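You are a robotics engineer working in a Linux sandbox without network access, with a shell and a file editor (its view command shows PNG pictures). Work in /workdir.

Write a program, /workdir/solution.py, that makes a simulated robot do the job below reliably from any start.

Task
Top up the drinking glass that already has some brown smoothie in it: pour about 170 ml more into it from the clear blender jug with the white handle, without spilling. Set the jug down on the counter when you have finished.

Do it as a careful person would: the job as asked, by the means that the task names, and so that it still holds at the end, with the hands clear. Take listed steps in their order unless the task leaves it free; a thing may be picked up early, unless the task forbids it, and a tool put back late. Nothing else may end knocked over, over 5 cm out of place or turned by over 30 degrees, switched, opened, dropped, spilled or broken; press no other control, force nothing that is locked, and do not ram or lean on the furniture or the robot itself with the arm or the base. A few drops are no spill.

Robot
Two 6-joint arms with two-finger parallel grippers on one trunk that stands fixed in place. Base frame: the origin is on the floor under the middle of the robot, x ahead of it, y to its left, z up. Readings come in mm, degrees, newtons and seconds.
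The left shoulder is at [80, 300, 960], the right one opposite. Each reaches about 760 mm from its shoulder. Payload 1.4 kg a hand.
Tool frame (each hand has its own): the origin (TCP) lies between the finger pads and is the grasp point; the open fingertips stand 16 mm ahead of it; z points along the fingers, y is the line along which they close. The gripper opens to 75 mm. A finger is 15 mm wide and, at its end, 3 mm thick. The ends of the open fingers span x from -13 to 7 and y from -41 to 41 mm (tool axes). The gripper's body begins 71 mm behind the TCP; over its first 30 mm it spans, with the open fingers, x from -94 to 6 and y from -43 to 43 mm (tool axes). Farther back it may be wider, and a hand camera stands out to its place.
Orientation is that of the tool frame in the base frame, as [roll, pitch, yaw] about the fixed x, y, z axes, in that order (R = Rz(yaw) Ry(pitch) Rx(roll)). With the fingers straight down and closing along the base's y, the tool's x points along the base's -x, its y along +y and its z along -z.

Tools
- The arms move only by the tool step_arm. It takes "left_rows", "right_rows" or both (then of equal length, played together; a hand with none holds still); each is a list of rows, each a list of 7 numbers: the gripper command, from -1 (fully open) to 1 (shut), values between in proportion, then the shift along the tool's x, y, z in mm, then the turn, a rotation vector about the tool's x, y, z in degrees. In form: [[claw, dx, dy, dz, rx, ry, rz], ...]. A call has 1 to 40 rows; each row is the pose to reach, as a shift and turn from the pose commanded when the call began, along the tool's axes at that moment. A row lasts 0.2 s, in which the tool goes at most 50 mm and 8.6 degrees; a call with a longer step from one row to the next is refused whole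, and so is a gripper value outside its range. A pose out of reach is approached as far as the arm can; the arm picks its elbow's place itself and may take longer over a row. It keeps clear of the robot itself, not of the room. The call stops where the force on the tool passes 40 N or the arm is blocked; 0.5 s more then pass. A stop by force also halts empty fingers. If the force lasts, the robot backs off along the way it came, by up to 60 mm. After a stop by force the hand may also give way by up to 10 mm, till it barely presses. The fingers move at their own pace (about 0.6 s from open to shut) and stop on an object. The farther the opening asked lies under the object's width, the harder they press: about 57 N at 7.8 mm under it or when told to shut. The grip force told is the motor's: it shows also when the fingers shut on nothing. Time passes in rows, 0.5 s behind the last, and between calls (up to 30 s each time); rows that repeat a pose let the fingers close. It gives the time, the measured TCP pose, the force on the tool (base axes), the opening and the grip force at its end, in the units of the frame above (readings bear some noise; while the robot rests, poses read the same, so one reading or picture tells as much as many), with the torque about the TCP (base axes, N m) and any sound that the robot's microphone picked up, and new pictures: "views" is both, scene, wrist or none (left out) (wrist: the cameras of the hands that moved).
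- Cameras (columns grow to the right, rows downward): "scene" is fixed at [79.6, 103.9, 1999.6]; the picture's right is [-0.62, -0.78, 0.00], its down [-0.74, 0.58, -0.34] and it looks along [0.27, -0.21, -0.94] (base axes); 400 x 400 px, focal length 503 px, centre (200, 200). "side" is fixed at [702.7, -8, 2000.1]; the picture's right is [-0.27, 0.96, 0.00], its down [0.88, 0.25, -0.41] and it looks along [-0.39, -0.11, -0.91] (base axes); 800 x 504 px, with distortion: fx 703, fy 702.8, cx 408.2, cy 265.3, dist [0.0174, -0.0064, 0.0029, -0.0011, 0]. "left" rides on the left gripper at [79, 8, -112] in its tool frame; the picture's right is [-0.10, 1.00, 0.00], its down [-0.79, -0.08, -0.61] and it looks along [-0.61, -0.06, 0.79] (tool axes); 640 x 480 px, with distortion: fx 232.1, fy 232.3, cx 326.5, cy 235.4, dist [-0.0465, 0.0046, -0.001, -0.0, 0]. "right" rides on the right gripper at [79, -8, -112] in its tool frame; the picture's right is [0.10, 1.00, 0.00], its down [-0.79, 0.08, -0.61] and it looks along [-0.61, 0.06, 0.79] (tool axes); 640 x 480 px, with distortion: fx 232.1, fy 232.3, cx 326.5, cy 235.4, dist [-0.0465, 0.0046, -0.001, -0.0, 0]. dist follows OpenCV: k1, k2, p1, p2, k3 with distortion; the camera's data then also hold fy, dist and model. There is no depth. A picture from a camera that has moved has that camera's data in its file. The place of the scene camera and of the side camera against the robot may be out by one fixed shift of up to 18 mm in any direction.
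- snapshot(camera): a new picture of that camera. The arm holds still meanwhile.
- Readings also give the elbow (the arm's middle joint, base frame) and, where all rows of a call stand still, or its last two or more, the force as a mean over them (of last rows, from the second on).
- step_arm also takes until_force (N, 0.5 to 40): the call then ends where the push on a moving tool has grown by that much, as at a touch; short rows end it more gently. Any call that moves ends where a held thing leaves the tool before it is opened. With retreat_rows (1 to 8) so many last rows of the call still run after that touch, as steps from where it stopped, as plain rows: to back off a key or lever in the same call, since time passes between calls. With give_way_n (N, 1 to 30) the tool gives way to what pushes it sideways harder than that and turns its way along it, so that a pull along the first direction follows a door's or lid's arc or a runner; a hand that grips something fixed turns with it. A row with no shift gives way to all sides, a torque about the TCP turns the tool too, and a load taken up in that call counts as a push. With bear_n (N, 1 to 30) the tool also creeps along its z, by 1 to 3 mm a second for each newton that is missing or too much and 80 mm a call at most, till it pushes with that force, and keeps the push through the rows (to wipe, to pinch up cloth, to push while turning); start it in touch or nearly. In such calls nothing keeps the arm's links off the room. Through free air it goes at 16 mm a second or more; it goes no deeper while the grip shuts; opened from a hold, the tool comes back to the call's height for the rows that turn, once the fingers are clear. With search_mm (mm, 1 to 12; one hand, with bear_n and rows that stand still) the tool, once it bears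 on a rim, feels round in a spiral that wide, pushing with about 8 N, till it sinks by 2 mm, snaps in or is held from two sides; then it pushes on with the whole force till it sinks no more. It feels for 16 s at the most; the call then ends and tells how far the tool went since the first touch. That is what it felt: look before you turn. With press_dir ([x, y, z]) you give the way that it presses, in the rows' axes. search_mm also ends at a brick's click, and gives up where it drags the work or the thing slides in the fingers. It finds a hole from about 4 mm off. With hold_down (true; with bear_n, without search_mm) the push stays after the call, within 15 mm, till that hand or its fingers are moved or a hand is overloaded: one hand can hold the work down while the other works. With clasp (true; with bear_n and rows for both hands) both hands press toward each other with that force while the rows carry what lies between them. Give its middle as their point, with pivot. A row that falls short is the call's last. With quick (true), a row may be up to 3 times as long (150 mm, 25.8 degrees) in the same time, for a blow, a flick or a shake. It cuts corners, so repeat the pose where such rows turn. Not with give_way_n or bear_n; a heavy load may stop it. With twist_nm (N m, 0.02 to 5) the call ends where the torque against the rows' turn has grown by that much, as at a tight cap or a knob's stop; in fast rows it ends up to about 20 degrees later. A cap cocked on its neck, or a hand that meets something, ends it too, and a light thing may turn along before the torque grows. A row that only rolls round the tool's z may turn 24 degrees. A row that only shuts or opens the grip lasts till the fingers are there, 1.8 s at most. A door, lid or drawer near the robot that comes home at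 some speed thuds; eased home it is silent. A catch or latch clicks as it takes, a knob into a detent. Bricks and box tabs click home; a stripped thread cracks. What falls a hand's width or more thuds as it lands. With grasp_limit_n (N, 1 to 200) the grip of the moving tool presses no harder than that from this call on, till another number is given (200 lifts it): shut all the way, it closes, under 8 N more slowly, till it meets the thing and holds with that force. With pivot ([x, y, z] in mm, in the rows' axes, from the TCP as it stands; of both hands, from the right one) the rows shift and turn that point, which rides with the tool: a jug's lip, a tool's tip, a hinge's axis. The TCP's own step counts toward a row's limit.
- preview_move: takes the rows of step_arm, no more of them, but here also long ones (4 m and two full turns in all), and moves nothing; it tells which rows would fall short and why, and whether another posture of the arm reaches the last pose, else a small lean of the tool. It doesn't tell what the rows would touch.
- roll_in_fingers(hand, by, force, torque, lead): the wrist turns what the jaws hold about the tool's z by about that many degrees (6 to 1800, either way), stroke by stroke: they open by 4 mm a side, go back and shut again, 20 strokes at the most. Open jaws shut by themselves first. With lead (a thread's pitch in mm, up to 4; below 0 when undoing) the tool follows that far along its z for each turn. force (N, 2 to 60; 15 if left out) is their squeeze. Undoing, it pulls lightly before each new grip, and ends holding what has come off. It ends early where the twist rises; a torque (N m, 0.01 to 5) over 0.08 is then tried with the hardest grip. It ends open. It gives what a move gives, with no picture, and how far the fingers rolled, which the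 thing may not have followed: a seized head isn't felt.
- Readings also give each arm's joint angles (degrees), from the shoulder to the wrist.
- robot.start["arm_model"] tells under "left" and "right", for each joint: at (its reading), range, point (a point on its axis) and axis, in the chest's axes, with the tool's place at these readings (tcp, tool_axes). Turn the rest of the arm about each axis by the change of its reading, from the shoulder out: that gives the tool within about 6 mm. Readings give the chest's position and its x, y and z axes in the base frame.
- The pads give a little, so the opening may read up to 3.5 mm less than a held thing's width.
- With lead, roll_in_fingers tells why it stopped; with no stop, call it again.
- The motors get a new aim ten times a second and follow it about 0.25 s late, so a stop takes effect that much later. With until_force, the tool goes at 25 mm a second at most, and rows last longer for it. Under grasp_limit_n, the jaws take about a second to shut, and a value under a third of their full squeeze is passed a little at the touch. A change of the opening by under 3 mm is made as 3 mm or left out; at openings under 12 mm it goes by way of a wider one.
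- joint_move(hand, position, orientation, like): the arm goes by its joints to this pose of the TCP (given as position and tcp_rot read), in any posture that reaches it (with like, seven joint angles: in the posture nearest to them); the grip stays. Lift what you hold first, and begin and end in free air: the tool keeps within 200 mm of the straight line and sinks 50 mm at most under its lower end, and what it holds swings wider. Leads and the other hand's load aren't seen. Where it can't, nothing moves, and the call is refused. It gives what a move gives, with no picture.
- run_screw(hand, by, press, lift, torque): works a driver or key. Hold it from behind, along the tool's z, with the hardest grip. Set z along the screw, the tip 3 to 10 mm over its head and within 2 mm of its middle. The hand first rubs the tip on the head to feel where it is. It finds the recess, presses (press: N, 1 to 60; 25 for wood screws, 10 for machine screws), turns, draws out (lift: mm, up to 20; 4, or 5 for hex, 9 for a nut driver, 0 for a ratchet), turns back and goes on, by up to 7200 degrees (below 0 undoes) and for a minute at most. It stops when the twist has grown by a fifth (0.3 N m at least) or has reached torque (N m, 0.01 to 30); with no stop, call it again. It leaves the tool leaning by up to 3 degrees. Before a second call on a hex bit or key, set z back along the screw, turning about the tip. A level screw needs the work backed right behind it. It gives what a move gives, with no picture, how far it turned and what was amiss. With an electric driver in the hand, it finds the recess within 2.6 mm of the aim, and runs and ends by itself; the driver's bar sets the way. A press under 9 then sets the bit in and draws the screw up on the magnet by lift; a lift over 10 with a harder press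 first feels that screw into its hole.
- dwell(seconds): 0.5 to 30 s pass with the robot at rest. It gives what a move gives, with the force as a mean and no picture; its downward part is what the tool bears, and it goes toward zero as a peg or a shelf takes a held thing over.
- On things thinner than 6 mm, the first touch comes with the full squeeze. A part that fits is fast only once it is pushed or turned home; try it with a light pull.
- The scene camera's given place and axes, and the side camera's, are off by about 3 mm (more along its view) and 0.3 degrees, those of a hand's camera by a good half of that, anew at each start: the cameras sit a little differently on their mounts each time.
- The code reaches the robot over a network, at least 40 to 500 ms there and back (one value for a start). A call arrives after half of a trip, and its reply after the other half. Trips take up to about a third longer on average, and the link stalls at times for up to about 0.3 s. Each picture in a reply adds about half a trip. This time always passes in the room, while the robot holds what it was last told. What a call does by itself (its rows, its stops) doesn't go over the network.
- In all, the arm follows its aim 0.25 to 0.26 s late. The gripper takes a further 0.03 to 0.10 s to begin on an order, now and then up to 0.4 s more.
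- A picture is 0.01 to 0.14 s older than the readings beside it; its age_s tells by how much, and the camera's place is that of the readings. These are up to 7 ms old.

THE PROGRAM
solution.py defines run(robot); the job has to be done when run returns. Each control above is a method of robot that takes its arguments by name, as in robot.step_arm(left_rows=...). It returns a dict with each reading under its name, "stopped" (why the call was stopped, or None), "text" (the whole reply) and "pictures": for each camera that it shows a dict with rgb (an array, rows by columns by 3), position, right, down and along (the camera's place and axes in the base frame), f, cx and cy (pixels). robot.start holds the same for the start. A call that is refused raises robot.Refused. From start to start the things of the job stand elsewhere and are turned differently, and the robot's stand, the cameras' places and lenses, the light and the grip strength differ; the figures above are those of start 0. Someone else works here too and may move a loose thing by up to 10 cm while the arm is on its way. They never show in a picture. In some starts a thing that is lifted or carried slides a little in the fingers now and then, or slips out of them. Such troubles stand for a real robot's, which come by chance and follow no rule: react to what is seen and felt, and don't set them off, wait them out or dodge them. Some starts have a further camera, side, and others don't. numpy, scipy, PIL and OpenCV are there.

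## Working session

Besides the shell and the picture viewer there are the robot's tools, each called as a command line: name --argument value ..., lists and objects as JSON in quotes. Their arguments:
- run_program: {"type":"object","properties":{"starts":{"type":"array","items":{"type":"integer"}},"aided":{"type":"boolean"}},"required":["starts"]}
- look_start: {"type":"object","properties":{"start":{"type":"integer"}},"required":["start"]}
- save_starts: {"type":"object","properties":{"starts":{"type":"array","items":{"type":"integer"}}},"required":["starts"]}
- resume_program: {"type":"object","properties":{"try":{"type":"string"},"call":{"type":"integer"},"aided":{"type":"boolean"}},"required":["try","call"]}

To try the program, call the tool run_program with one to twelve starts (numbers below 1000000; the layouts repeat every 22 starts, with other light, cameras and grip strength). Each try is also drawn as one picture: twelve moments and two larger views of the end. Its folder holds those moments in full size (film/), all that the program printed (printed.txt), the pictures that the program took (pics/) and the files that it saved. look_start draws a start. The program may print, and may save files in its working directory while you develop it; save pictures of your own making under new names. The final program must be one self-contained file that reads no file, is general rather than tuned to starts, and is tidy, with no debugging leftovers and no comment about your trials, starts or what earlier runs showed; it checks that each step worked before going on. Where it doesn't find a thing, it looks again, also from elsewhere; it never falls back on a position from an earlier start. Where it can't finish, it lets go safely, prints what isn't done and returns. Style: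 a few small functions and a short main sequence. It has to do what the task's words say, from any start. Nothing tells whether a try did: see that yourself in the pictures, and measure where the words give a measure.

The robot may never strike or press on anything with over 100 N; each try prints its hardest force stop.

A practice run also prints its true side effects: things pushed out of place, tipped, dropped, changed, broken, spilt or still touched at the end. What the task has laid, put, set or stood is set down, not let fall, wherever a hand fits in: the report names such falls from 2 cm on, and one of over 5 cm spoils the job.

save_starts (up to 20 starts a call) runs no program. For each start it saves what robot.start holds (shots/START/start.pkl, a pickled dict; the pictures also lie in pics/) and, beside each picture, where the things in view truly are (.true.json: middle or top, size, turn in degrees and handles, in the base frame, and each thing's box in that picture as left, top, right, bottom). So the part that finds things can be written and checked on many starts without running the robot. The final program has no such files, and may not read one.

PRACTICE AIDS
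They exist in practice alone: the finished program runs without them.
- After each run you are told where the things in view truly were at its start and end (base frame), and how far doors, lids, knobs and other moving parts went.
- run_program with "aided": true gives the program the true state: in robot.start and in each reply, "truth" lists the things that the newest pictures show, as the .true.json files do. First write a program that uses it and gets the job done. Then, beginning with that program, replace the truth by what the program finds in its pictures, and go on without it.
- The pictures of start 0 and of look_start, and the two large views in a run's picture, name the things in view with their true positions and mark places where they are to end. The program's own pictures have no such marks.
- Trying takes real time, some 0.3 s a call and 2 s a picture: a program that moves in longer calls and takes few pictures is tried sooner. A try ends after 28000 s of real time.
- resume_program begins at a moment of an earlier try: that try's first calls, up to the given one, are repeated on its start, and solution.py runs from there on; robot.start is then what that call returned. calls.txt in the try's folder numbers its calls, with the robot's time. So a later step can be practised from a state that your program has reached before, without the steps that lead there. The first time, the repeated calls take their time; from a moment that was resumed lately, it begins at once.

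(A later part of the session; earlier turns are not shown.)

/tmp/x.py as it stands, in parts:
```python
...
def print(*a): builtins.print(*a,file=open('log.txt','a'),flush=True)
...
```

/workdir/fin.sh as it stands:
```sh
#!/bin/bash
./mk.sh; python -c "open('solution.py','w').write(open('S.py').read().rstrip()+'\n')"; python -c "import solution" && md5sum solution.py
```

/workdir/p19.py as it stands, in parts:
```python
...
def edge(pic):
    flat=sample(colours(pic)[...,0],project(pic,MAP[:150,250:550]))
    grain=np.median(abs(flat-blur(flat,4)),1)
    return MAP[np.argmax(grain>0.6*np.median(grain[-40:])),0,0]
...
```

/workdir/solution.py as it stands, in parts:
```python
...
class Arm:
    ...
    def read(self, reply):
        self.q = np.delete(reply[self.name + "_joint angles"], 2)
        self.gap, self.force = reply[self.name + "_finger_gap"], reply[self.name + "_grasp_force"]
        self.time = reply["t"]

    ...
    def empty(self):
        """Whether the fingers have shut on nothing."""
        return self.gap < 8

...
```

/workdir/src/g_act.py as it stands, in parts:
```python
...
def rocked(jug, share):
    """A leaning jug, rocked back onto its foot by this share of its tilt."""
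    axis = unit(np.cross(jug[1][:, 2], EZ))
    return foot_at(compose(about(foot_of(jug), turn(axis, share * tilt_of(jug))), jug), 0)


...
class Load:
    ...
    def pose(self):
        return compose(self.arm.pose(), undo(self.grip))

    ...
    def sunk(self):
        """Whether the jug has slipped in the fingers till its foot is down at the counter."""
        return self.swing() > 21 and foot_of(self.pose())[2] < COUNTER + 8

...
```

```bash
cd /workdir && cat src/f_hold.py src/g_act.py src/h_main.py
```

```text
# Choosing hand, grip and way to pour --------------------------------------------------------------

def grip_pose(side, pitch, skew):
    """The tool in the jug's axes, from one side, with one finger through the handle's loop."""
    R = turn(EY, GRIP_LEAN) @ aim(-(90 - skew) * side, pitch)
    return GRIP_POINT + 5 * R[:, 2], R


def drawn_back(pose, by):
    return pose[0] - by * pose[1][:, 2], pose[1]


def mass_centre(jug, grip):
    """The middle of the load in the tool's axes; it runs toward the lip as the jug tilts."""
    return (np.array([0.2, 0, 0.3]) * tilt_of(jug) + 95 * EZ - grip[0]) @ grip[1]


def pour_pose(glass, yaw, tilt):
    """The jug with its lip over the glass, or beside it while it is still nearly upright."""
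    R, (c, s, _) = turn(EZ, yaw) @ turn(EY, tilt), heading(tilt)
    lip = glass + EZ * max(GLASS_HEIGHT + 32 + max(0, 64 - tilt), LIFT + JUG_HEIGHT * c - 17 * s)
    return lip - heading(yaw) * (7 + 1.3 * max(0, 52 - tilt)) - R @ LIP, R


def margin(arm, grip, jugs, glass):
    """Room left to the joint limits (degrees) and to the glass (mm) while the arm holds the jug in these poses."""
    least = 40
    for jug in jugs:
        q = arm.joints(*compose(jug, grip))
        if min(least, slack(q)) <= 0:
            return 0
        strained = q - 10.5 * sag(arm.side, q, mass_centre(jug, grip))
        least = min(least, slack(q), slack(strained), post_room(balls(arm, q), glass_post(glass)) - 5)
    return least


def reach_margin(arm, grip, jug, glass):
    """The same for taking the standing jug, or letting go of it."""
    least = 40
    for back in (0, APPROACH / 2, APPROACH):
        q = arm.joints(*drawn_back(compose(upright(*jug), grip), back))
        if min(least, slack(q) - 3) <= 0:
            return 0
        least = min(least, slack(q) - 3, post_room(balls(arm, q), glass_post(glass)) - 3)
    return least


def penalty(room):
    return 3 / room if room > 1 else np.inf


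def lookouts(arm, glass):
    """Places round the glass that this hand's camera can take: cost, joint angles, eye, way of looking, balls."""
    for around, distance, askew in product(range(80, 300, 10), (250, 300, 360, 430), (0, 12, -12, 24, -24)):
        eye, yaw = glass + distance * heading(around) + 130 * EZ, around + 180 + askew
        R = aim(yaw, np.degrees(np.arctan2(130, distance - 35)) - 2 + abs(askew) / 12)
        q = arm.joints(eye - R @ [79, 8 * arm.side, -112], R)
        if slack(q) > 3:
            yield distance / 600 + abs(askew) / 200 + 1 / slack(q), q, eye, heading(yaw), balls(arm, q)


def best_lookout(arm, grip, yaw, glass, places):
    """Cost and joint angles of the place that best shows the glass and the tilted jug, clear of the pouring arm."""
    jugs = [pour_pose(glass, yaw, tilt) for tilt in (0, 30, 60, 80)]
    bodies = [np.vstack([balls(arm, arm.joints(*compose(jug, grip))), placed(jug, JUG_BALLS)]) for jug in jugs]
    best = (np.inf, None)
    for cost, q, eye, ahead, body in places:
        cost += (unit(glass - eye) @ heading(yaw)) ** 2
        ray = np.c_[np.linspace(eye, glass + 60 * EZ, 10), np.linspace(5, 35, 10)][:-2]
        if cost < best[0] and unit(jugs[2][0] - eye) @ ahead > 0.75 and ball_room(ray, np.vstack(bodies[2:])) > 0:
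            best = min(best, (cost + penalty(ball_room(body, np.vstack(bodies)) - 20), q), key=lambda b: b[0])
    return best


def pour_steps(arm, grip, glass, places, failed):
    """Ways that the spout may point while this hand pours, the jug being on the robot's side of the glass."""
    steps = []
    for yaw in range(-60, 101, 10):
        cost = penalty(margin(arm, grip, [pour_pose(glass, yaw, tilt) for tilt in (80, 55, 30, 0)], glass) - 4)
        if cost < np.inf:
            view, lookout = best_lookout(arm, grip, yaw, glass, places)
            cost += max(0, abs(yaw) - 80) / 100 + 0.2 * sum(step.arm is arm and step.yaw == yaw for step in failed)
            steps.append(Step(cost + view, arm, grip, yaw, lookout))
    return sorted(steps, key=lambda step: step.cost)


def way_round(glass, a, b, count):
    """Poses from pose a (left out) to pose b, on a curve that passes the glass on the robot's side."""
    ends = [(np.hypot(*(p - glass)[:2]), bearing(p - glass) % 360, p[2] - glass[2]) for p, _ in (a, b)]
    curve = np.linspace(*ends, count + 1)[1:]
    return [(glass + r * heading(angle) + z * EZ, R) for (r, angle, z), (_, R) in zip(curve, between(a, b, count))]


def carry_cost(step, jug, glass, edge):
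    """Cost of carrying the jug to where the pour begins. Should it slip, there ought to be counter under it."""
    swing = abs(bearing(jug - glass) % 360 - (step.yaw + 180))
    way = [upright(*jug, LIFT + 10)] + way_round(glass, upright(*jug, LIFT), pour_pose(glass, step.yaw, 0), 8)
    if swing > 135 or min(post_room(placed(pose, JUG_BALLS), glass_post(glass)) for pose in way) < 18:
        return np.inf
    overhang = [max(0, edge + 50 - (p - 60 * R[:, 0])[0]) for p, R in way]
    risk = (np.mean(overhang) + overhang[-1]) / 40
    return penalty(margin(step.arm, step.grip, way, glass)) + (swing / 110) ** 2 + risk


def best_plan(holds, things, place):
    """The first step of the cheapest plan in which the jug may be slid to this place and turned there."""
    jugs = [np.r_[place, things.jug[2] + yaw] for yaw in range(0, 360, 6)] + [things.jug]
    best, slides, glass = [Step(np.inf)] * len(jugs), [], things.glass
    for hold, pours in holds:
        *ring, now = [reach_margin(hold.arm, hold.grip, jug, glass) for jug in jugs]
        safe = np.r_[np.minimum(ring, (np.minimum(np.roll(ring, 1), np.roll(ring, -1)) + ring) / 2), now]
        for i in np.flatnonzero(safe > 1):
            cost = hold.cost + penalty(safe[i])
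            for step in pours:
                if cost + step.cost < best[i].cost:
                    step = step._replace(cost=cost + step.cost + carry_cost(step, jugs[i], glass, things.edge))
                    best[i] = min(best[i], step, key=lambda s: s.cost)
            for way in (1, -1):
                for k in takewhile(lambda k: ring[k] > 0, (i + way * np.arange(30)) % len(ring)):
                    slides.append((i, k, hold._replace(cost=cost + penalty(ring[k]), yaw=jugs[k][2], place=place)))
    for i, k, step in slides * 3:
        if step.cost + best[k].cost < best[i].cost:
            best[i] = step._replace(cost=step.cost + best[k].cost)
    return best[-1]


def next_step(arms, things, failed):
    """A hand and a grip to pour with, or to slide the jug with for a better grip; what has failed costs more."""
    holds, here, glass = [], things.jug[:2], things.glass
    for arm in arms:
        places = list(lookouts(arm.other, glass))
        for side, ((pitch, skew), extra) in product((1, -1), GRIPS.items()):
            grip = grip_pose(side, pitch, skew)
            pours = pour_steps(arm, grip, glass, places, failed) if skew == 0 and pitch < 30 else []
            extra += 0.2 * sum(step.arm is arm and np.allclose(step.grip[1], grip[1]) for step in failed)
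            holds.append((Step(1 + extra, arm, grip), pours))
    nearer, aside = np.clip(here[0] - things.edge - 75, 0, 60), 50 * np.sign(glass[1] - here[1])
    shifts = [by for by in product({0, -nearer}, (0, aside)) if not any(by) or norm(here + by - glass[:2]) > 200]
    plans = [best_plan(holds, things, here + by) for by in shifts]
    step = plans[np.argmin([plan.cost + norm(by) / 200 for plan, by in zip(plans, shifts)])]
    if step.arm is None:
        raise Retry("no hand can take the jug's handle and pour from here")
    return step


def idle_pose(step, things):
    """A rest pose of the other hand that is out of the working hand's way."""
    arm, jug = step.arm, upright(*things.jug)
    end = upright(*step.place, step.yaw) if step.lookout is None else pour_pose(things.glass, step.yaw, 0)
    hands = [compose(pose, step.grip) for pose in [jug] + between(jug, end, 4)]
    hands += [drawn_back(hands[i], APPROACH) for i in (0, -1 if step.lookout is None else 0)]
    body = np.vstack([balls(arm, arm.joints(*hand)) for hand in hands])
    rests = [arm.other.goal, rest_pose(arm.other), rest_pose(arm.other, 2)]
    return max(rests, key=lambda q: min(25, ball_room(body, balls(arm.other, q))))


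def inspect_pose(step, things):
    """On the way to the handle, looking down at the jug and the counter."""
    arm, posts = step.arm, all_posts(things)
    handle, R = compose(upright(*things.jug), step.grip)
    near = handle - 110 * heading(bearing(R[:, 2])) + 30 * EZ
    for p in np.linspace(near, arm.pose(rest_pose(arm))[0], 15):
        q = arm.joints(p, aim(bearing(handle - p), 38))
        if slack(q) > 5 and post_room(balls(arm, q), posts) > 25:
            return q
    return rest_pose(arm)
# Looking round and reaching -----------------------------------------------------------------------

def views(arms):
    """Pictures of those hand cameras whose place could be found, and of the scene camera."""
    pics = [arm.look() for arm in arms]
    return [pic for pic in pics if pic["placed"]] + [snap(arms[0].robot, "scene")]


def survey(arms, known, first_view=0):
    """Draw both hands back and find the things; look from elsewhere till they show."""
    for view in range(first_view, first_view + 6):
        for arm in arms:
            with suppress(Retry):
                travel(arm, rest_pose(arm, view), all_posts(known) if known else [])
        things = find_things(views(arms))
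        if things:
            return things
    raise GiveUp("the jug and the glass are not both seen standing on the counter")


def require_glass(pics, things, jug):
    """Where the glass does not show in its place but elsewhere, note that place and break off."""
    if fit(pics, glass_outline, (things.glass, np.eye(3)), things.depth, [4, 4, 0, 0, 0, 0, 2])[2] < 0.22:
        glass, _, score = find_glass(pics, jug)
        if score > 0.33 and norm(glass[0] - things.glass) > 15:
            things.glass[:] = glass[0]
            raise Retry("the glass has been moved")


def inspect(step, things):
    """Go near the handle and see that nothing has been moved meanwhile."""
    travel(step.arm.other, idle_pose(step, things), all_posts(things))
    travel(step.arm, inspect_pose(step, things), all_posts(things))
    pics, known = views((step.arm, step.arm.other)), upright(*things.jug)
    jug, _, score = best_fit(fit(pics, whole_jug_outline, pose, things.level, [6, 6, 0, 0, 0, 4, 2])
                             for pose in [known] + jug_guesses(pics, known[0]))
    if score < 0.22 or norm(jug[0] - known[0]) > 15 or norm(rotvec(jug[1] @ known[1].T)) > 10:
        raise Retry("the jug is no longer where it was")
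    require_glass(pics, things, jug)
    things.jug[:] = stance(jug)


def close_in(step, things):
    """Bring the open fingers round the handle, sighting it on the way."""
    arm, jug = step.arm, upright(*things.jug)
    for back in (APPROACH, 48):
        arm.line(*drawn_back(compose(jug, step.grip), back))
        arm.settle()
        pics, spread = [arm.look(False)], [9, 9, 8, 2.5, 2.5, 3, 1]
        jug, _, score = best_fit(fit(pics, jug_outline, raised(jug, by), things.level, spread, GRIP_POINT, 60)
                                 for by in (0, 15, -15))
        if score < 0.3:
            raise Retry("the handle is not before the hand")
    arm.line(*compose(jug, step.grip), step=20)
    arm.settle()


def reach_handle(step, things):
    """Stand off before the handle and close in on it; where that fails, back out the same way."""
    before = drawn_back(compose(upright(*things.jug), step.grip), APPROACH)
    step.arm.grip(AJAR)
    travel(step.arm, step.arm.joints(*before), all_posts(things))
    try:
        close_in(step, things)
    except Retry:
        step.arm.line(*before)
        raise


# Holding and carrying the jug ---------------------------------------------------------------------

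# Specks of equal volume that fill the jug.
INSIDE = RANDOM.uniform([-62, -62, JUG_SHAPE[0]], [62, 62, JUG_HEIGHT], (40000, 3))
SPECK = np.ptp(INSIDE, axis=0).prod() / len(INSIDE) / 1000
INSIDE = INSIDE[norm(INSIDE[:, :2]) < radius(JUG_SHAPE, INSIDE[:, 2]) - INSET]


def surface_height(millilitres, up):
    """How far this much smoothie reaches along the vertical, given in the jug's axes."""
    return np.sort(INSIDE @ up)[int(millilitres / SPECK)]


def brim_tilt(millilitres):
    """The tilt at which this much smoothie comes up to the spout."""
    for tilt in np.arange(30, 88, 0.5):
        up = turn(EY, tilt)[2]
        if surface_height(max(millilitres, 0), up) > (LIP - 10 * EX) @ up:
            break
    return tilt


def lip_of(jug):
    return jug[0] + jug[1] @ LIP


def foot_of(jug):
    """The lowest point of the jug's foot."""
    return jug[0] - jug[1] @ unit(jug[1][2] * [1, 1, 0] + 1e-9) * radius(JUG_WALL, 0)


def foot_at(jug, height):
    """The jug with the lowest point of its foot this high over the counter."""
    return raised(jug, COUNTER + height - foot_of(jug)[2])


def rocked(jug, share):
    """A leaning jug, rocked back onto its foot by this share of its tilt."""
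    axis = unit(np.cross(jug[1][:, 2], EZ))
    return foot_at(compose(about(foot_of(jug), turn(axis, share * tilt_of(jug))), jug), 0)


def swung(jug, spin):
    """The jug turned about the point where it is held."""
    return compose(jug, about(GRIP_POINT, turn(spin, 1)))


def sight_jug(pics, last, planned, millilitres, usual, edge):
    """Pose and score of the held jug; sought ever farther from where it was till it scores about as usual."""
    slipped = (swung(planned, spin) for spin in product((-20, 0, 20), (0, 12, 24, 36), (-44, -22, 0, 22, 44)))
    sunk = (jug for jug in slipped if abs(foot_of(jug)[2] - COUNTER) < 16 or foot_of(jug)[0] < edge - 20)
    best = (None, 0.13)
    for guesses, swing, doubt, enough in (([last], 2.5, 0, 0.92), ([planned, swung(planned, 14 * EY)], 7, 0.02, 0.8),
                                          (sunk, 8, 0.07, 0)):
        for guess in guesses:
            level, spread = surface_height(millilitres, guess[1][2]), [4, 4, 6, swing, swing, swing, 3]
            jug, _, score = fit(pics, whole_jug_outline, guess, level, spread, GRIP_POINT)
            best = max(best, (jug, score - doubt), key=lambda seen: seen[1])
        if best[1] > enough * max(usual, 0.2):
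            break
    return best


class Load:
    """The jug in one hand; grip is the tool in the jug's axes, as last seen."""

    def __init__(self, step, things):
        self.arm, self.grip, self.planned, self.edge = step.arm, step.grip, step.grip, things.edge
        self.home = self.target = upright(*things.jug)
        self.content, self.trouble, self.pics, self.score = volume(JUG_SHAPE, things.level), None, [], 0.25

    def pose(self):
        return compose(self.arm.pose(), undo(self.grip))

    def swing(self):
        return norm(rotvec(self.grip[1] @ self.planned[1].T))

    def sunk(self):
        """Whether the jug has slipped in the fingers till its foot is down at the counter."""
        return self.swing() > 21 and foot_of(self.pose())[2] < COUNTER + 8

    def fallen(self):
        """Whether the jug has left the fingers, or has sunk where it can be stood up well inside the edge."""
        return self.arm.empty() or self.sunk() and rocked(self.pose(), 1)[0][0] > self.edge + 35

    def joints(self, jug, weight):
        """Joint angles for this pose; at the joints' limits the jug's turn gives way first, its place last."""
        def misfit(q):
            p, R = compose(self.arm.pose(q), undo(self.grip))
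            return np.r_[p - jug[0], rotvec(R @ jug[1].T) * [3, 3, 0.5]]

        q = self.arm.joints(*compose(jug, self.grip))
        give = weight * sag(self.arm.side, q, self.arm.centre)
        low, high = LOW + 2 + np.maximum(give, 0), HIGH - 2 + np.minimum(give, 0)
        return least_squares(misfit, np.clip(q, low + 0.1, high - 0.1), bounds=(low, high)).x

    def steer(self, jug, share):
        """Bring the jug to this pose, bearing this share of its weight."""
        self.target, self.arm.centre = jug, mass_centre(jug, self.grip)
        weight = share * (5 + 0.0105 * self.content)
        try:
            self.arm.go(self.joints(jug, weight), weight)
        except Retry as trouble:
            self.trouble = trouble

    def hoist(self, jug):
        """Lift a jug that has sunk at the counter's edge, and bring it over this pose with its foot well clear."""
        start = self.pose()
        for pose in [start] + between(start, jug, 3):
            self.steer(foot_at(pose, 45), 1)

    def move(self, jug, share=1.0, gain=0.5):
        """Steer a jug that has not fallen; gain trims away the error that is left."""
        if not self.fallen():
            if self.sunk() and tilt_of(self.pose()) > 12:
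                self.hoist(jug)
            self.steer(jug, share)
            self.arm.trim = self.arm.trim + gain * np.clip(self.arm.goal - self.arm.q, -1.5, 1.5)

    def sight(self, pic):
        """The jug's pose by the other hand's picture, the scene camera's and this hand's; None if unseen."""
        body, planned = balls(self.arm, self.arm.q), compose(self.arm.pose(), undo(self.planned))
        self.pics = [hide(pic, body), hide(snap(self.arm.robot, "scene"), body)]
        pics = self.pics + [self.arm.look(False)]
        jug, self.score = sight_jug(pics, self.pose(), planned, self.content, self.score, self.edge)
        if not jug:
            self.trouble = Retry("the jug is not to be seen in the fingers")
        return jug

    def check(self, pic=None):
        """See how the jug sits in the fingers."""
        self.arm.rest()
        jug = self.sight(pic or self.arm.other.look(False))
        if jug:
            self.grip = compose(undo(jug), self.arm.pose())
        return jug

    def require_firm(self):
        if self.trouble:
            raise self.trouble
        if self.arm.empty() or self.arm.force < 25 or self.arm.gap > 21:
            raise Retry("the handle does not sit firmly in the fingers")
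        if self.swing() > 21 or norm(self.grip[0] - self.planned[0]) > 35:
            raise Retry("the jug has slid in the fingers")


def slide_jug(load, place, yaw):
    """Draw the jug to this place and turn it there, with its foot on the counter."""
    start = load.pose()
    spot = np.r_[start[0][:2] + place - load.home[0][:2], start[0][2]]
    corners = [start, (spot, start[1]), (spot, turn(EZ, yaw)), (spot, turn(EZ, yaw))]
    for a, b in zip(corners, corners[1:]):
        for pose in between(a, b, strides(a, b, 30)):
            load.move(pose, 0.3, 0.3)
            load.require_firm()
    load.arm.trim = np.zeros(6)
    load.move(load.pose(), 0, 0)


def pick_up(load):
    """Take the jug's weight over bit by bit, and see that it has come up with the hand."""
    start = load.pose()
    for share, lift in ((0.3, 0), (0.6, 2), (0.88, 4), (1, LIFT)):
        load.move(raised(start, lift), share, 0)
        load.require_firm()
    for _ in range(2):
        load.check()
        load.require_firm()
        load.move(raised(load.home, LIFT))


def carry(load, glass, jug):
    """Carry the jug low round the glass to this pose, stopping for a look at it after each stride."""
    for pose in way_round(glass, load.target, jug, strides(load.target, jug)):
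        if load.fallen():
            return
        load.move(pose)
        load.check()
        yield


def put_down(load, glass):
    """Take the jug to its home, lower it onto the counter and hand its weight over."""
    load.check()
    for _ in carry(load, glass, raised(load.home, LIFT)):
        pass
    for lift in (10, 4):
        load.move(raised(load.home, lift), 1, 0)
    trim = load.arm.trim
    for share in (0.8, 0.55, 0.3, 0):
        load.arm.trim = share * trim
        load.move(load.home, share, 0)


def stand_up(load):
    """See that the jug stands; where it leans on the fingers, go with its handle as it rocks back onto its foot."""
    for _ in range(3):
        jug, hand, load.arm.trim = load.check() or load.pose(), load.arm.pose()[1], np.zeros(6)
        if load.arm.empty() or tilt_of(jug) < 6 and load.arm.weight < 2:
            return
        for share in np.linspace(0, 1, int(tilt_of(jug) / 7) + 2)[1:]:
            pose = rocked(jug, share)
            load.grip = (load.grip[0], pose[1].T @ hand)
            load.steer(pose, 0.15)


def let_go(arm):
    """Free the handle and draw the fingers straight back from where they are."""
    if not arm.empty():
        arm.grip(AJAR)
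    arm.goal, arm.weight, arm.trim = arm.q, 0.0, np.zeros(6)
    arm.line(*drawn_back(arm.pose(), APPROACH))


# Pouring ------------------------------------------------------------------------------------------

class Watch:
    """The free hand's camera at its lookout. Keeps the glass's place and level as this camera has them."""

    def __init__(self, load, lookout, things):
        self.arm, self.glass, self.depth = load.arm.other, things.glass, things.depth
        travel(self.arm, lookout, glass_post(self.glass), [placed(load.pose(), JUG_BALLS)])
        self.arm.settle()
        self.arm.rest()
        self.look(True)

    def look(self, anew):
        """Millilitres in the glass. Anew, the camera's place and the glass's are found afresh."""
        if anew:
            self.view = self.arm.look()
        else:
            self.view = dict(self.view, rgb=snap(self.arm.robot, self.arm.name)["rgb"])
            del self.view["colours"]
        spread = [6, 6, 3, 0, 0, 0, 2] if anew else [1, 1, 1, 0, 0, 0, 6]
        glass, self.depth, score = fit([self.view], glass_outline, (self.glass, np.eye(3)), self.depth, spread)
        if score < 0.2:
            raise Retry("the glass is not to be seen where it was")
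        self.glass = glass[0] if anew else self.glass
        return volume(GLASS_SHAPE, self.depth)


def take_aim(load, watch, yaw):
    """Tilt the jug till the smoothie is nearly at the spout, with the lip over the glass."""
    last = brim_tilt(load.content) - 6
    for i, tilt in enumerate([*np.linspace(0, last, 7), *[last] * 6]):
        load.move(pour_pose(watch.glass, yaw, tilt))
        watch.look(True)
        if tilt > 40:
            load.arm.look()
        jug = load.check(watch.view)
        load.require_firm()
        if i > 6 and norm(lip_of(jug) - lip_of(pour_pose(watch.glass, yaw, tilt))) < 9:
            return
    raise Retry("the lip is not seen to come to rest over the glass")


def hold_lip(load, watch):
    """Keep the lip over the glass should the jug slide a little in the fingers."""
    guess, jug = load.pose(), load.sight(watch.view)
    if not jug or norm(lip_of(jug) - lip_of(load.target)) > 25:
        raise Retry("the jug has shifted over the glass")
    load.grip = (load.grip[0] - 0.3 * (lip_of(jug) - lip_of(guess)) @ guess[1], load.grip[1])
    load.require_firm()


def pour(load, watch, yaw, goal):
    """Tilt on, keeping a gentle stream, till the glass is about to hold the goal; then stop the stream."""
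    tilt, amount, rate = tilt_of(load.target), watch.look(False), 0
    total, limit = load.content + amount, brim_tilt(load.content + amount - goal) + 6
    while amount + 0.8 * rate < goal:
        if goal - amount > 20 + 3 * rate:
            hold_lip(load, watch)
        tilt += np.clip(0.07 * (np.clip((goal - amount) / 5, 7, 18) - rate), -3, 1.2)
        if tilt > limit:
            raise Retry("the level in the glass does not rise as it should")
        then, had = load.arm.time, amount
        load.move(pour_pose(watch.glass, yaw, tilt), gain=0.3)
        amount = watch.look(False)
        rate, load.content = (amount - had) / (load.arm.time - then), total - amount
    for _ in range(2):
        load.move(pour_pose(watch.glass, yaw, tilt - 5))


def fill_glass(load, step, things, wanted):
    """Pour so many millilitres under the other hand's eye, and right the jug again."""
    glass, idle = things.glass, step.arm.other.goal
    try:
        watch = Watch(load, step.lookout, things)
        glass, goal = watch.glass, watch.look(False) + wanted
        take_aim(load, watch, step.yaw)
        for _ in range(3):
            if watch.look(False) > goal - 6:
                return
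            pour(load, watch, step.yaw, goal)
    finally:
        tilt = tilt_of(load.target)
        for tilt in np.linspace(tilt, 0, int(tilt / 11) + 2)[1:]:
            load.check()
            load.move(pour_pose(glass, step.yaw, tilt))
        travel(step.arm.other, idle, glass_post(glass), [placed(load.pose(), JUG_BALLS)])
# Main sequence ------------------------------------------------------------------------------------

def wake(robot):
    """Both arms, with hands that stand low drawn up clear of the counter."""
    reference = speckles(robot.start["pictures"]["scene"])
    arms = left, right = Arm(robot, "left", reference), Arm(robot, "right", reference)
    left.other, right.other = right, left
    for arm in arms:
        if arm.q[2] > 105:
            with suppress(Retry):
                arm.line(arm.pose()[0] + [-30, 0, 130], arm.pose()[1])
    return arms


def serve(load, step, things, wanted):
    """Lift the jug, pour from it, and set it down again whatever happens."""
    try:
        pick_up(load)
        for _ in carry(load, things.glass, pour_pose(things.glass, step.yaw, 0)):
            load.require_firm()
            require_glass(load.pics, things, load.pose())
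        fill_glass(load, step, things, wanted)
    finally:
        put_down(load, things.glass)
        stand_up(load)


def use_jug(step, things, wanted):
    """Take the handle, pour or slide the jug round for a better grip, and let go."""
    reach_handle(step, things)
    load = Load(step, things)
    try:
        step.arm.grip(SHUT)
        load.require_firm()
        if step.lookout is None:
            slide_jug(load, step.place, step.yaw)
        else:
            serve(load, step, things, wanted)
    finally:
        things.jug[:] = stance(load.target)
        let_go(step.arm)


def take_step(arms, things, wanted, failed):
    """Plan and do one step, noting it if it fails; tells whether it was a pour that went through."""
    step = Step(0)
    try:
        step = next_step(arms, things, failed)
        inspect(step, things)
        use_jug(step, things, wanted)
    except Retry as trouble:
        print("Looking again:", trouble)
        failed.append(step)
        return False
    return step.lookout is not None


def run(robot):
    arms, added, failed = wake(robot), 0, []
    try:
        things = survey(arms, None)
        before = volume(GLASS_SHAPE, things.depth)
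        for _ in range(14):
            poured = take_step(arms, things, AMOUNT - added, failed)
            things = survey(arms, things, len(failed))
            added = volume(GLASS_SHAPE, things.depth) - before
            if added > AMOUNT - (30 if poured else 15):
                print(f"Done: about {added:.0f} ml poured into the glass, and the jug stands on the counter.")
                return
        raise GiveUp("the steps keep failing")
    except GiveUp as trouble:
        print(f"Not done: {trouble}. About {added:.0f} of the {AMOUNT:.0f} ml were last seen added to the glass.")
```

```bash
cd /workdir && cat src/a_base.py src/c_arm.py src/d_plan.py; cat emu3.py; cat chk.py
```

```text
"""Top up the glass of smoothie from the blender jug, and set the jug down again.

The jug and the glass are found by laying their outlines on the pictures' edges. One hand takes the jug's handle,
having first slid the jug round where the handle cannot be poured from as it stands. It tilts the jug over the glass
while the other hand's camera measures the level. Units are mm, degrees, newtons and millilitres.
"""
from collections import namedtuple
from contextlib import suppress
from itertools import product, takewhile

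import cv2
import numpy as np
from scipy.interpolate import CubicSpline
from scipy.ndimage import maximum_filter1d
from scipy.optimize import least_squares
from scipy.spatial.transform import Rotation

EX, EY, EZ = np.eye(3)
AMOUNT = 170.0
RANDOM = np.random.default_rng(0)

# The arms: joint ranges, N m a radian, degrees lost to friction, and the TCP from the wrist.
FORWARD = np.array([[0, 0, 1.0], [0, 1, 0], [-1, 0, 0]])
SIDE = {"left": 1, "right": -1}
LOW = np.array([-148, -88, 16, -88, 2, -118.0])
HIGH = np.array([173, 118, 175, 88, 178, 118.0])
STIFFNESS = np.array([80, 80, 80, 10, 10, 10.0])
FRICTION = np.array([0.18, 0.55, 0.5, 0.3, 0.3, 0.2])
WRIST = np.array([166.3, 0, -44])
AJAR, SHUT = -0.25, 1

# The counter's height, and a grid on it for matching its pattern.
COUNTER, CELL = 940.0, 1.5
MAP = np.dstack([*np.mgrid[300:1050:CELL, -600:600:CELL], np.full((500, 800), COUNTER)])

# The vessels in their own axes: z up from the foot, x toward the spout. A shape is floor height, radius and slope
# of the smoothie's outline; the room that it fills is narrower by INSET.
JUG_SHAPE, JUG_WALL, JUG_HEIGHT = (45.3, 49.3, 0.064), (0, 49.4, 0.064), 245.0
GLASS_SHAPE, GLASS_RADIUS, GLASS_HEIGHT, INSET = (7.3, 30.0, 0.09), 42.0, 114.0, 0.55
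LIP = np.array([75, 0, JUG_HEIGHT])
GRIP_POINT, GRIP_LEAN = np.array([-115.0, 0, 177]), 4
HANDLE_KNOTS = np.array([(-67, 230), (-82, 232), (-96.5, 228), (-107, 216), (-113.4, 200), (-115.2, 180),
                         (-113, 160.5), (-108.2, 141), (-101.7, 123), (-92, 107), (-79, 95), (-60, 85)])

# The hand and the jug as balls (x, y, z, radius), for keeping them clear of things.
HAND_BALLS = np.array([[-3, 32, 4, 14], [-3, -32, 4, 14], [-22, 28, -32, 28], [-22, -28, -32, 28],
                       [-18, 22, -85, 32], [-18, -22, -85, 32], [-70, 22, -85, 32], [-70, -22, -85, 32],
                       [-44, 0, -125, 42], [-44, 0, -170, 58], [85, 0, -118, 22], [40, 0, -118, 14]], float)
JUG_BALLS = np.array([[0, 0, 40, 62], [0, 0, 110, 64], [0, 0, 195, 80], [-90, 0, 200, 38], [-85, 0, 125, 38]], float)

# Grips on the handle as (dip, skew), with their extra cost; how high the jug is carried; how far a hand stands off.
GRIPS = {(10, 0): 0, (20, 0): 0.15, (3, 0): 0.2, (30, 0): 0.3, (10, 25): 0.1, (3, 25): 0.3, (10, 50): 0.2,
         (25, 50): 0.3, (10, -10): 0.5, (25, -10): 0.6, (15, 85): 0.3, (-12, 0): 0.4, (-12, -10): 0.7}
LIFT, APPROACH = 20.0, 78.0

Things = namedtuple("Things", "jug level glass depth edge")
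Step = namedtuple("Step", "cost arm grip yaw lookout place", defaults=[None] * 5)


class GiveUp(Exception):
    """The job cannot go on."""


class Retry(Exception):
    """A step did not work; look again and plan anew."""


# Poses --------------------------------------------------------------------------------------------

def turn(axis, degrees):
    return cv2.Rodrigues(np.asarray(axis, float) * np.radians(degrees))[0]


def rotvec(R):
    return Rotation.from_matrix(R).as_rotvec(degrees=True)


def norm(v):
    return np.linalg.norm(v, axis=-1)


def unit(v):
    return v / norm(v)[..., None]


def bearing(v):
    return np.degrees(np.arctan2(v[1], v[0]))


def heading(degrees):
    return np.array([np.cos(np.radians(degrees)), np.sin(np.radians(degrees)), 0])


def aim(yaw, pitch):
    """Tool axes with the fingers pointing along yaw, dipped by pitch."""
    return turn(EZ, yaw) @ turn(EY, pitch) @ FORWARD


def compose(a, b):
    """Pose b, given in the axes of pose a, in the axes that a is given in. A pose is (place, axes)."""
    return a[0] + a[1] @ b[0], a[1] @ b[1]


def undo(a):
    return -a[1].T @ a[0], a[1].T


def about(point, R):
    """The pose that turns things about a point."""
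    return point - R @ point, R


def tilt_of(pose):
    return np.degrees(np.arccos(np.clip(pose[1][2, 2], -1, 1)))


def raised(pose, by):
    return pose[0] + by * EZ, pose[1]


def upright(x, y, yaw, lift=0.0):
    return np.array([x, y, COUNTER + lift]), turn(EZ, yaw)


def stance(pose):
    """Place on the counter and yaw."""
    return np.r_[pose[0][:2], bearing(pose[1][:, 0])]


def strides(a, b, step=40):
    """How many moves of about this length lead from pose a to pose b."""
    return int(max(norm(b[0] - a[0]), 3 * norm(rotvec(b[1] @ a[1].T))) / step) + 1


def between(a, b, count):
    """Poses along the straight way from pose a (left out) to pose b."""
    spin = rotvec(b[1] @ a[1].T)
    return [(a[0] + (b[0] - a[0]) * t, turn(spin, t) @ a[1]) for t in np.arange(1, count + 1) / count]




# An arm's joints ----------------------------------------------------------------------------------

def forward(side, q):
    """Tool place, tool axes, and shoulder, elbow and the two wrist points."""
    R = turn(EZ, -side * q[0])
    points = [np.array([60, 300.0 * side, 960]) + 20 * R[:, 0]]
    for angle, link in ((q[1], [0, 0, 264]), (q[2] - 90, [245, 0, 60]), (q[3], [74, 0, 0])):
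        R = R @ turn(EY, angle)
        points.append(points[-1] + R @ link)
    R = R @ turn(EZ, side * (q[4] - 90)) @ turn(EX, -side * q[5])
    return points[-1] + R @ WRIST, R @ FORWARD, np.array(points)


def inverse(side, p, R):
    """Joint angles for a tool pose; the elbow comes out straight where it is too far."""
    R = R @ FORWARD.T
    w = p - R @ WRIST - [60, 300.0 * side, 960]
    swing = np.arctan2(w[1], w[0])
    M = turn(EZ, -np.degrees(swing)) @ R
    pitch = np.arctan2(-M[2, 0], M[0, 0])
    r, z = np.hypot(w[0], w[1]) - 20 - 74 * np.cos(pitch), w[2] + 74 * np.sin(pitch)
    d, fore = np.hypot(r, z), np.hypot(245, 60)
    q2 = np.arctan2(r, z) - np.arccos(np.clip((264**2 + d**2 - fore**2) / (528 * d), -1, 1))
    q3 = np.arccos(np.clip((d**2 - 264**2 - fore**2) / (528 * fore), -1, 1)) + np.arctan2(60, 245)
    q5 = np.pi / 2 + side * np.arcsin(np.clip(M[1, 0], -1, 1))
    q6 = side * np.arctan2(M[1, 2], M[1, 1])
    return np.degrees([-side * swing, q2, q3, pitch - q2 - q3 + np.pi / 2, q5, q6])


def jacobian(side, q, point):
    """Motion of a point on the tool (mm) and turn of the tool for one radian at each joint."""
    _, R, points = forward(side, q)
    base = turn(EZ, -side * q[0])
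    up = base @ turn(EY, q[1] + q[2] + q[3] - 90) @ EZ
    axes = np.array([-side * EZ, base[:, 1], base[:, 1], base[:, 1], side * up, -side * R[:, 2]])
    origins = np.vstack([[60, 300.0 * side, 960], points, points[3]])
    return np.hstack([np.cross(axes, point - origins), axes]).T


def sag(side, q, centre):
    """Degrees that each joint gives for one newton of load at this point of the tool."""
    p, R, _ = forward(side, q)
    return -np.degrees(jacobian(side, q, p + R @ centre)[2] / 1000 / STIFFNESS)


def slack(q):
    """Degrees left to the nearest joint limit."""
    return min((q - LOW).min(), (HIGH - q).min())
# Moving an arm ------------------------------------------------------------------------------------

class Arm:
    """One arm. Poses are true ones, in the scene camera's frame; joint angles are readings."""

    SPREAD = np.array([0.6, 0.5, 0.6, 2, 1.5, 2.5, 2, 2, 2, 12, 9, 4])

    def __init__(self, robot, name, reference):
        self.robot, self.name, self.side, self.reference, self.other = robot, name, SIDE[name], reference, None
        self.read(robot.start)
        self.goal, self.weight, self.centre, self.trim = self.q.copy(), 0.0, np.zeros(3), np.zeros(6)
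        self.model, self.records = np.zeros(12), []
        self.place(robot.start["pictures"][name])

    def read(self, reply):
        self.q = np.delete(reply[self.name + "_joint angles"], 2)
        self.gap, self.force = reply[self.name + "_finger_gap"], reply[self.name + "_grasp_force"]
        self.time = reply["t"]

    def pose(self, q=None):
        """The model holds the errors of the six joints, of the tool's place and of the shoulder's."""
        p, R, _ = forward(self.side, (self.q if q is None else q) + self.model[:6])
        return p + R @ self.model[6:9] + self.model[9:], R

    def joints(self, p, R):
        return inverse(self.side, p - R @ self.model[6:9] - self.model[9:], R) - self.model[:6]

    def go(self, goal, weight=None, splits=2):
        """Go to these joint angles, aiming past them by what load and friction take away; if refused, in halves."""
        self.goal, self.weight = goal, self.weight if weight is None else weight
        drag = FRICTION * (1 + self.weight / 18) * np.clip((goal - self.q) / 0.3, -1, 1)
        command = np.clip(goal + drag - self.weight * sag(self.side, goal, self.centre) + self.trim, LOW + 1, HIGH - 1)
        p, R, _ = forward(self.side, command)
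        angles = Rotation.from_matrix(R).as_euler("xyz", degrees=True)
        try:
            reply = self.robot.joint_move(hand=self.name, position=p.tolist(), orientation=angles.tolist(),
                                          like=np.insert(command, 2, 0).tolist())
            self.read(reply)
        except self.robot.Refused as refusal:
            if splits:
                self.go((self.q + goal) / 2, splits=splits - 1)
                return self.go(goal, splits=splits - 1)
            reply = {"stopped": str(refusal)}
        if reply["stopped"]:
            self.goal = self.q.copy()
            raise Retry(f"the {self.name} arm did not get there: {reply['stopped']}")

    def line(self, p, R, step=40):
        """Go straight to this pose."""
        here = self.pose(self.goal)
        for pose in between(here, (p, R), strides(here, (p, R), step)):
            self.go(self.joints(*pose))

    def settle(self):
        """Trim away some of the error that the last move left."""
        self.trim = self.trim + 0.3 * (self.goal - self.q)
        self.go(self.goal)

    def rest(self):
        self.read(self.robot.dwell(seconds=0.5))

    def grip(self, claw):
        """Work the fingers; shutting, till they press."""
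        for _ in range(3):
            self.read(self.robot.step_arm(**{self.name + "_rows": [[claw, 0, 0, 0, 0, 0, 0]] * 5}))
            if claw != SHUT or self.force > 25:
                return

    def empty(self):
        """Whether the fingers have shut on nothing."""
        return self.gap < 8

    def look(self, anew=True):
        return self.place(snap(self.robot, self.name), anew)

    def place(self, pic, anew=True):
        """The picture with its camera where it truly is: by the model, or anew by the counter's pattern."""
        p, R, _ = forward(self.side, self.q)
        pic = dict(pic, tool=(p, R), hidden=gripper_mask(pic, p, R, self.gap))
        J = jacobian(self.side, self.q, pic["position"])
        effect = np.block([[np.radians(J[:3]), R, np.eye(3)], [J[3:], np.zeros((3, 6))]])
        for nod in (0, 3, -3, 6, -6) if anew else ():
            error = register(self.reference, pic, effect @ self.model + np.r_[0, 0, 0, nod * pic["right"]])
            if error is not None:
                self.learn(effect, error)
                return dict(displaced(pic, error), placed=True)
        return dict(displaced(pic, effect @ self.model), placed=False)

    def learn(self, effect, error):
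        """Fit the model to all the errors seen in the camera's place."""
        def misfit(model):
            return np.r_[np.ravel([(e @ model - seen) / np.repeat([1.5, 0.3], 3) for e, seen in self.records]),
                         model / self.SPREAD]

        self.records.append((effect, error))
        self.model = least_squares(misfit, self.model, loss="soft_l1").x
def placed(pose, body):
    return np.c_[pose[0] + body[:, :3] @ pose[1].T, body[:, 3]]


def balls(arm, q):
    """The arm as balls: x, y, z, radius."""
    _, elbow, wrist, _ = forward(arm.side, q)[2]
    return np.vstack([placed(arm.pose(q), HAND_BALLS), np.c_[np.linspace(elbow, wrist, 5), [50, 42, 42, 42, 50]]])


def glass_post(glass):
    """The glass as an upright post: x, y, radius, top."""
    return [(*glass[:2], GLASS_RADIUS + 2, COUNTER + GLASS_HEIGHT)]


def all_posts(things):
    """The jug's body, its handle and the glass as posts."""
    place, spout, top = things.jug[:2], heading(things.jug[2])[:2], COUNTER + JUG_HEIGHT
    return [(*(place + 5 * spout), 71, top), (*(place - 95 * spout), 35, top)] + glass_post(things.glass)


def post_room(body, posts):
    x, y, z, r = body.T
    return min(((np.hypot(np.maximum(np.hypot(x - px, y - py) - size, 0), np.maximum(z - top, 0)) - r).min()
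                for px, py, size, top in posts), default=np.inf)


def ball_room(body, other):
    return (norm(body[:, None, :3] - other[:, :3]) - body[:, 3:] - other[:, 3]).min()


def clearance(body, posts, other):
    """The room between these balls and each of: low things on the counter, upright things, other balls."""
    x, _, z, r = body.T
    low = (np.hypot(np.maximum(320 - x, 0), np.maximum(z - COUNTER - 45, 0)) - r).min()
    return np.array([low, post_room(body, posts), ball_room(body, other) - 10])


def route(arm, target, posts, other):
    """Corners of a free way through joint space; only near its ends may it be as tight as they are."""
    start = arm.goal
    ends = [(end, clearance(balls(arm, end), posts, other) - 3) for end in (start, target)]

    def need(q):
        return np.min([np.minimum(25, room + max(0, abs(q - end).max() - 40) / 2) for end, room in ends], 0)

    def free(a, b):
        steps = np.linspace(a, b, int(abs(b - a).max() / 3) + 2)[1:]
        return all((clearance(balls(arm, q), posts, other) > need(q)).all() for q in steps)

    if free(start, target):
        return [target]
    for attempt in range(600):
        shares = (0.5,) if attempt < 150 else (0.15, 0.85)
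        away = np.array([0, -20, -15, 0, 0, 0]) + RANDOM.normal(0, [10, 15, 15, 15, 15, 5]) * min(2, 0.5 + attempt / 60)
        corners = [np.clip(start + (target - start) * s + away, LOW + 5, HIGH - 5) for s in shares] + [target]
        if all(free(a, b) for a, b in zip([start] + corners, corners)):
            return corners
    raise Retry(f"no free way for the {arm.name} arm")


def travel(arm, target, posts, load=()):
    """Move an empty hand round the things, the other arm and what that holds."""
    if abs(target - arm.goal).max() > 0.1:
        arm.trim = np.zeros(6)
        for corner in route(arm, target, posts, np.vstack([balls(arm.other, arm.other.q), *load])):
            for q in np.linspace(arm.goal, corner, int(abs(corner - arm.goal).max() / 35) + 2)[1:]:
                arm.go(q)


def rest_pose(arm, view=0):
    """Drawn back from the counter, looking over it in one of several ways."""
    x, y, z, yaw, pitch = ((250, 285, 1150, -10, 36), (270, 240, 1200, -5, 39), (255, 350, 1130, -20, 34))[view % 3]
    return inverse(arm.side, np.array([x, y * arm.side, z]), aim(yaw * arm.side, pitch))
EM={'n':0,'done':False}
_move=Load.move
_cc=carry_cost
def carry_cost(step,jug,glass,edge): return _cc(step,jug,glass,0)
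_hoist=Load.hoist
def hoist(s,jug): print(f"{DBG['t']:.0f} HOIST",rocked(s.pose(),1)[0],s.edge);_hoist(s,jug)
Load.hoist=hoist
def move(s,jug,share=1.0,gain=0.5):
    _move(s,jug,share,gain);a=s.arm
    if share==1 and not EM['done'] and (jug[0]-60*jug[1][:,0])[0]<s.edge+15:
        EM['n']+=1
        if EM['n']==EM.setdefault('at',int(abs(a.robot.start['left_position'][0])*10)%3+1):
            EM['done']=True;rows={a.name+'_rows':[[1,0,0,0,0,0,0]]*4};w=a.weight
            a.robot.step_arm(grasp_limit_n=3,**{a.name+'_rows':[[0.1,0,0,0,0,0,0]]});a.go(a.goal);a.robot.step_arm(**rows);a.go(a.goal);print('EMU at',EM['n'],a.gap,a.force,jug[0],s.edge)
            a.robot.step_arm(grasp_limit_n=200,**rows);a.go(a.goal)
Load.move=move
def _run(robot):
    arms=wake(robot);things=survey(arms,None);failed=[]
    for _ in range(4):
        take_step(arms,things,170,failed)
        things=survey(arms,things)
        if EM['done']: next_step(arms,things,failed);return
def pour(*a): raise Retry('test ends')
"""Offline: glass gain and jug loss from first and last survey pictures of unaided runs; montage of end views."""
import sys,glob,json,os,re
from multiprocessing import Pool
os.environ['OMP_NUM_THREADS']='1'
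from S import *
from PIL import Image
def load(f):
    d=json.load(open(f[:-3]+'json'));p={k:(np.array(v) if isinstance(v,list) else v) for k,v in d.items()}
    p['rgb']=np.array(Image.open(f).convert('RGB'));return p
def hand(f,ref):
    p=load(f);s=1 if 'left' in f else -1
    C=np.array([[-0.10*s,1,0],[-0.79,-0.08*s,-0.61],[-0.61,-0.06*s,0.79]])
    U,_,V=np.linalg.svd(np.array([p['right'],p['down'],p['along']]).T@C);R=U@V
    t=p['position']-R@[79,8*s,-112]
    p=dict(p,tool=(t,R),hidden=gripper_mask(p,t,R,75 if int(os.path.basename(f)[:3])<14 else 47))
    for nod in (0,3,-3,6,-6):
        for yaw in (0,3,-3):
            e=register(ref,p,np.r_[0,0,0,nod*p['right']+yaw*EZ])
            if e is not None: return displaced(p,e)
def one(d):
    fs=sorted(glob.glob(d+'/pics/*.png'),key=lambda f:(int(os.path.basename(f).split('_')[0]),f))
    ref=speckles(load(d+'/pics/000_scene.png'))
    fs=[f for f in fs if '/000_' not in f];out=[]
    for trio in (fs[:3],fs[-3:]):
        pics=[p for p in (hand(f,ref) for f in trio[:2]) if p]+[load(trio[2])]
        out.append(find_things(pics))
    a,b=out
    if not(a and b): return d,None
    return d,[round(x) for x in (volume(GLASS_SHAPE,a.depth),volume(GLASS_SHAPE,b.depth)-volume(GLASS_SHAPE,a.depth),volume(JUG_SHAPE,a.level),volume(JUG_SHAPE,a.level)-volume(JUG_SHAPE,b.level))]
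if __name__=='__main__':
    ds=sorted(glob.glob(f'runs/{sys.argv[1]}_*'))
    with Pool(4) as P:
        for d,r in P.map(one,ds): print(d,'glass had, gained; jug had, lost',r)
    ims=[Image.open(d+'/film.png').crop((120,600,520,1000)).resize((330,330)) for d in ds]
    M=Image.new('RGB',(330*4,330*((len(ims)+3)//4)))
    for i,m in enumerate(ims): M.paste(m,(i%4*330,i//4*330))
    M.save('v/ends.png')
```

```bash
cd /workdir && python - <<'E'
p='src/g_act.py';s=open(p).read()
s=s.replace('''"""Whether the jug has left the fingers, or has sunk where it can be stood up well inside the edge."""
        return self.arm.empty() or self.sunk() and rocked(self.pose(), 1)[0][0] > self.edge + 35''','''"""Whether the jug has left the fingers, or has sunk where it can be stood up inside the counter's edge."""
        return self.arm.empty() or self.sunk() and rocked(self.pose(), 1)[0][0] > self.edge + 15''')
open(p,'w').write(s)
E
./fin.sh; awk 'length>120' solution.py; cp -r src src_bak12; cp solution.py cand_064.py; ls runs | tail -3; python -c "
import random
random.seed(99)
for L in (5,10,10,5,8,0,4,1,6,14,19,12): print(L, random.randrange(1000,45000)*22+L)"
```

```text
a0277fcc63ba86dbc887f124d55da4f6  solution.py
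063_start390475
063_start514432
063_start87374
5 604455
10 570976
10 310474
5 886253
8 279782
0 353980
4 380186
1 214105
6 146834
14 384112
19 574307
12 787326
```

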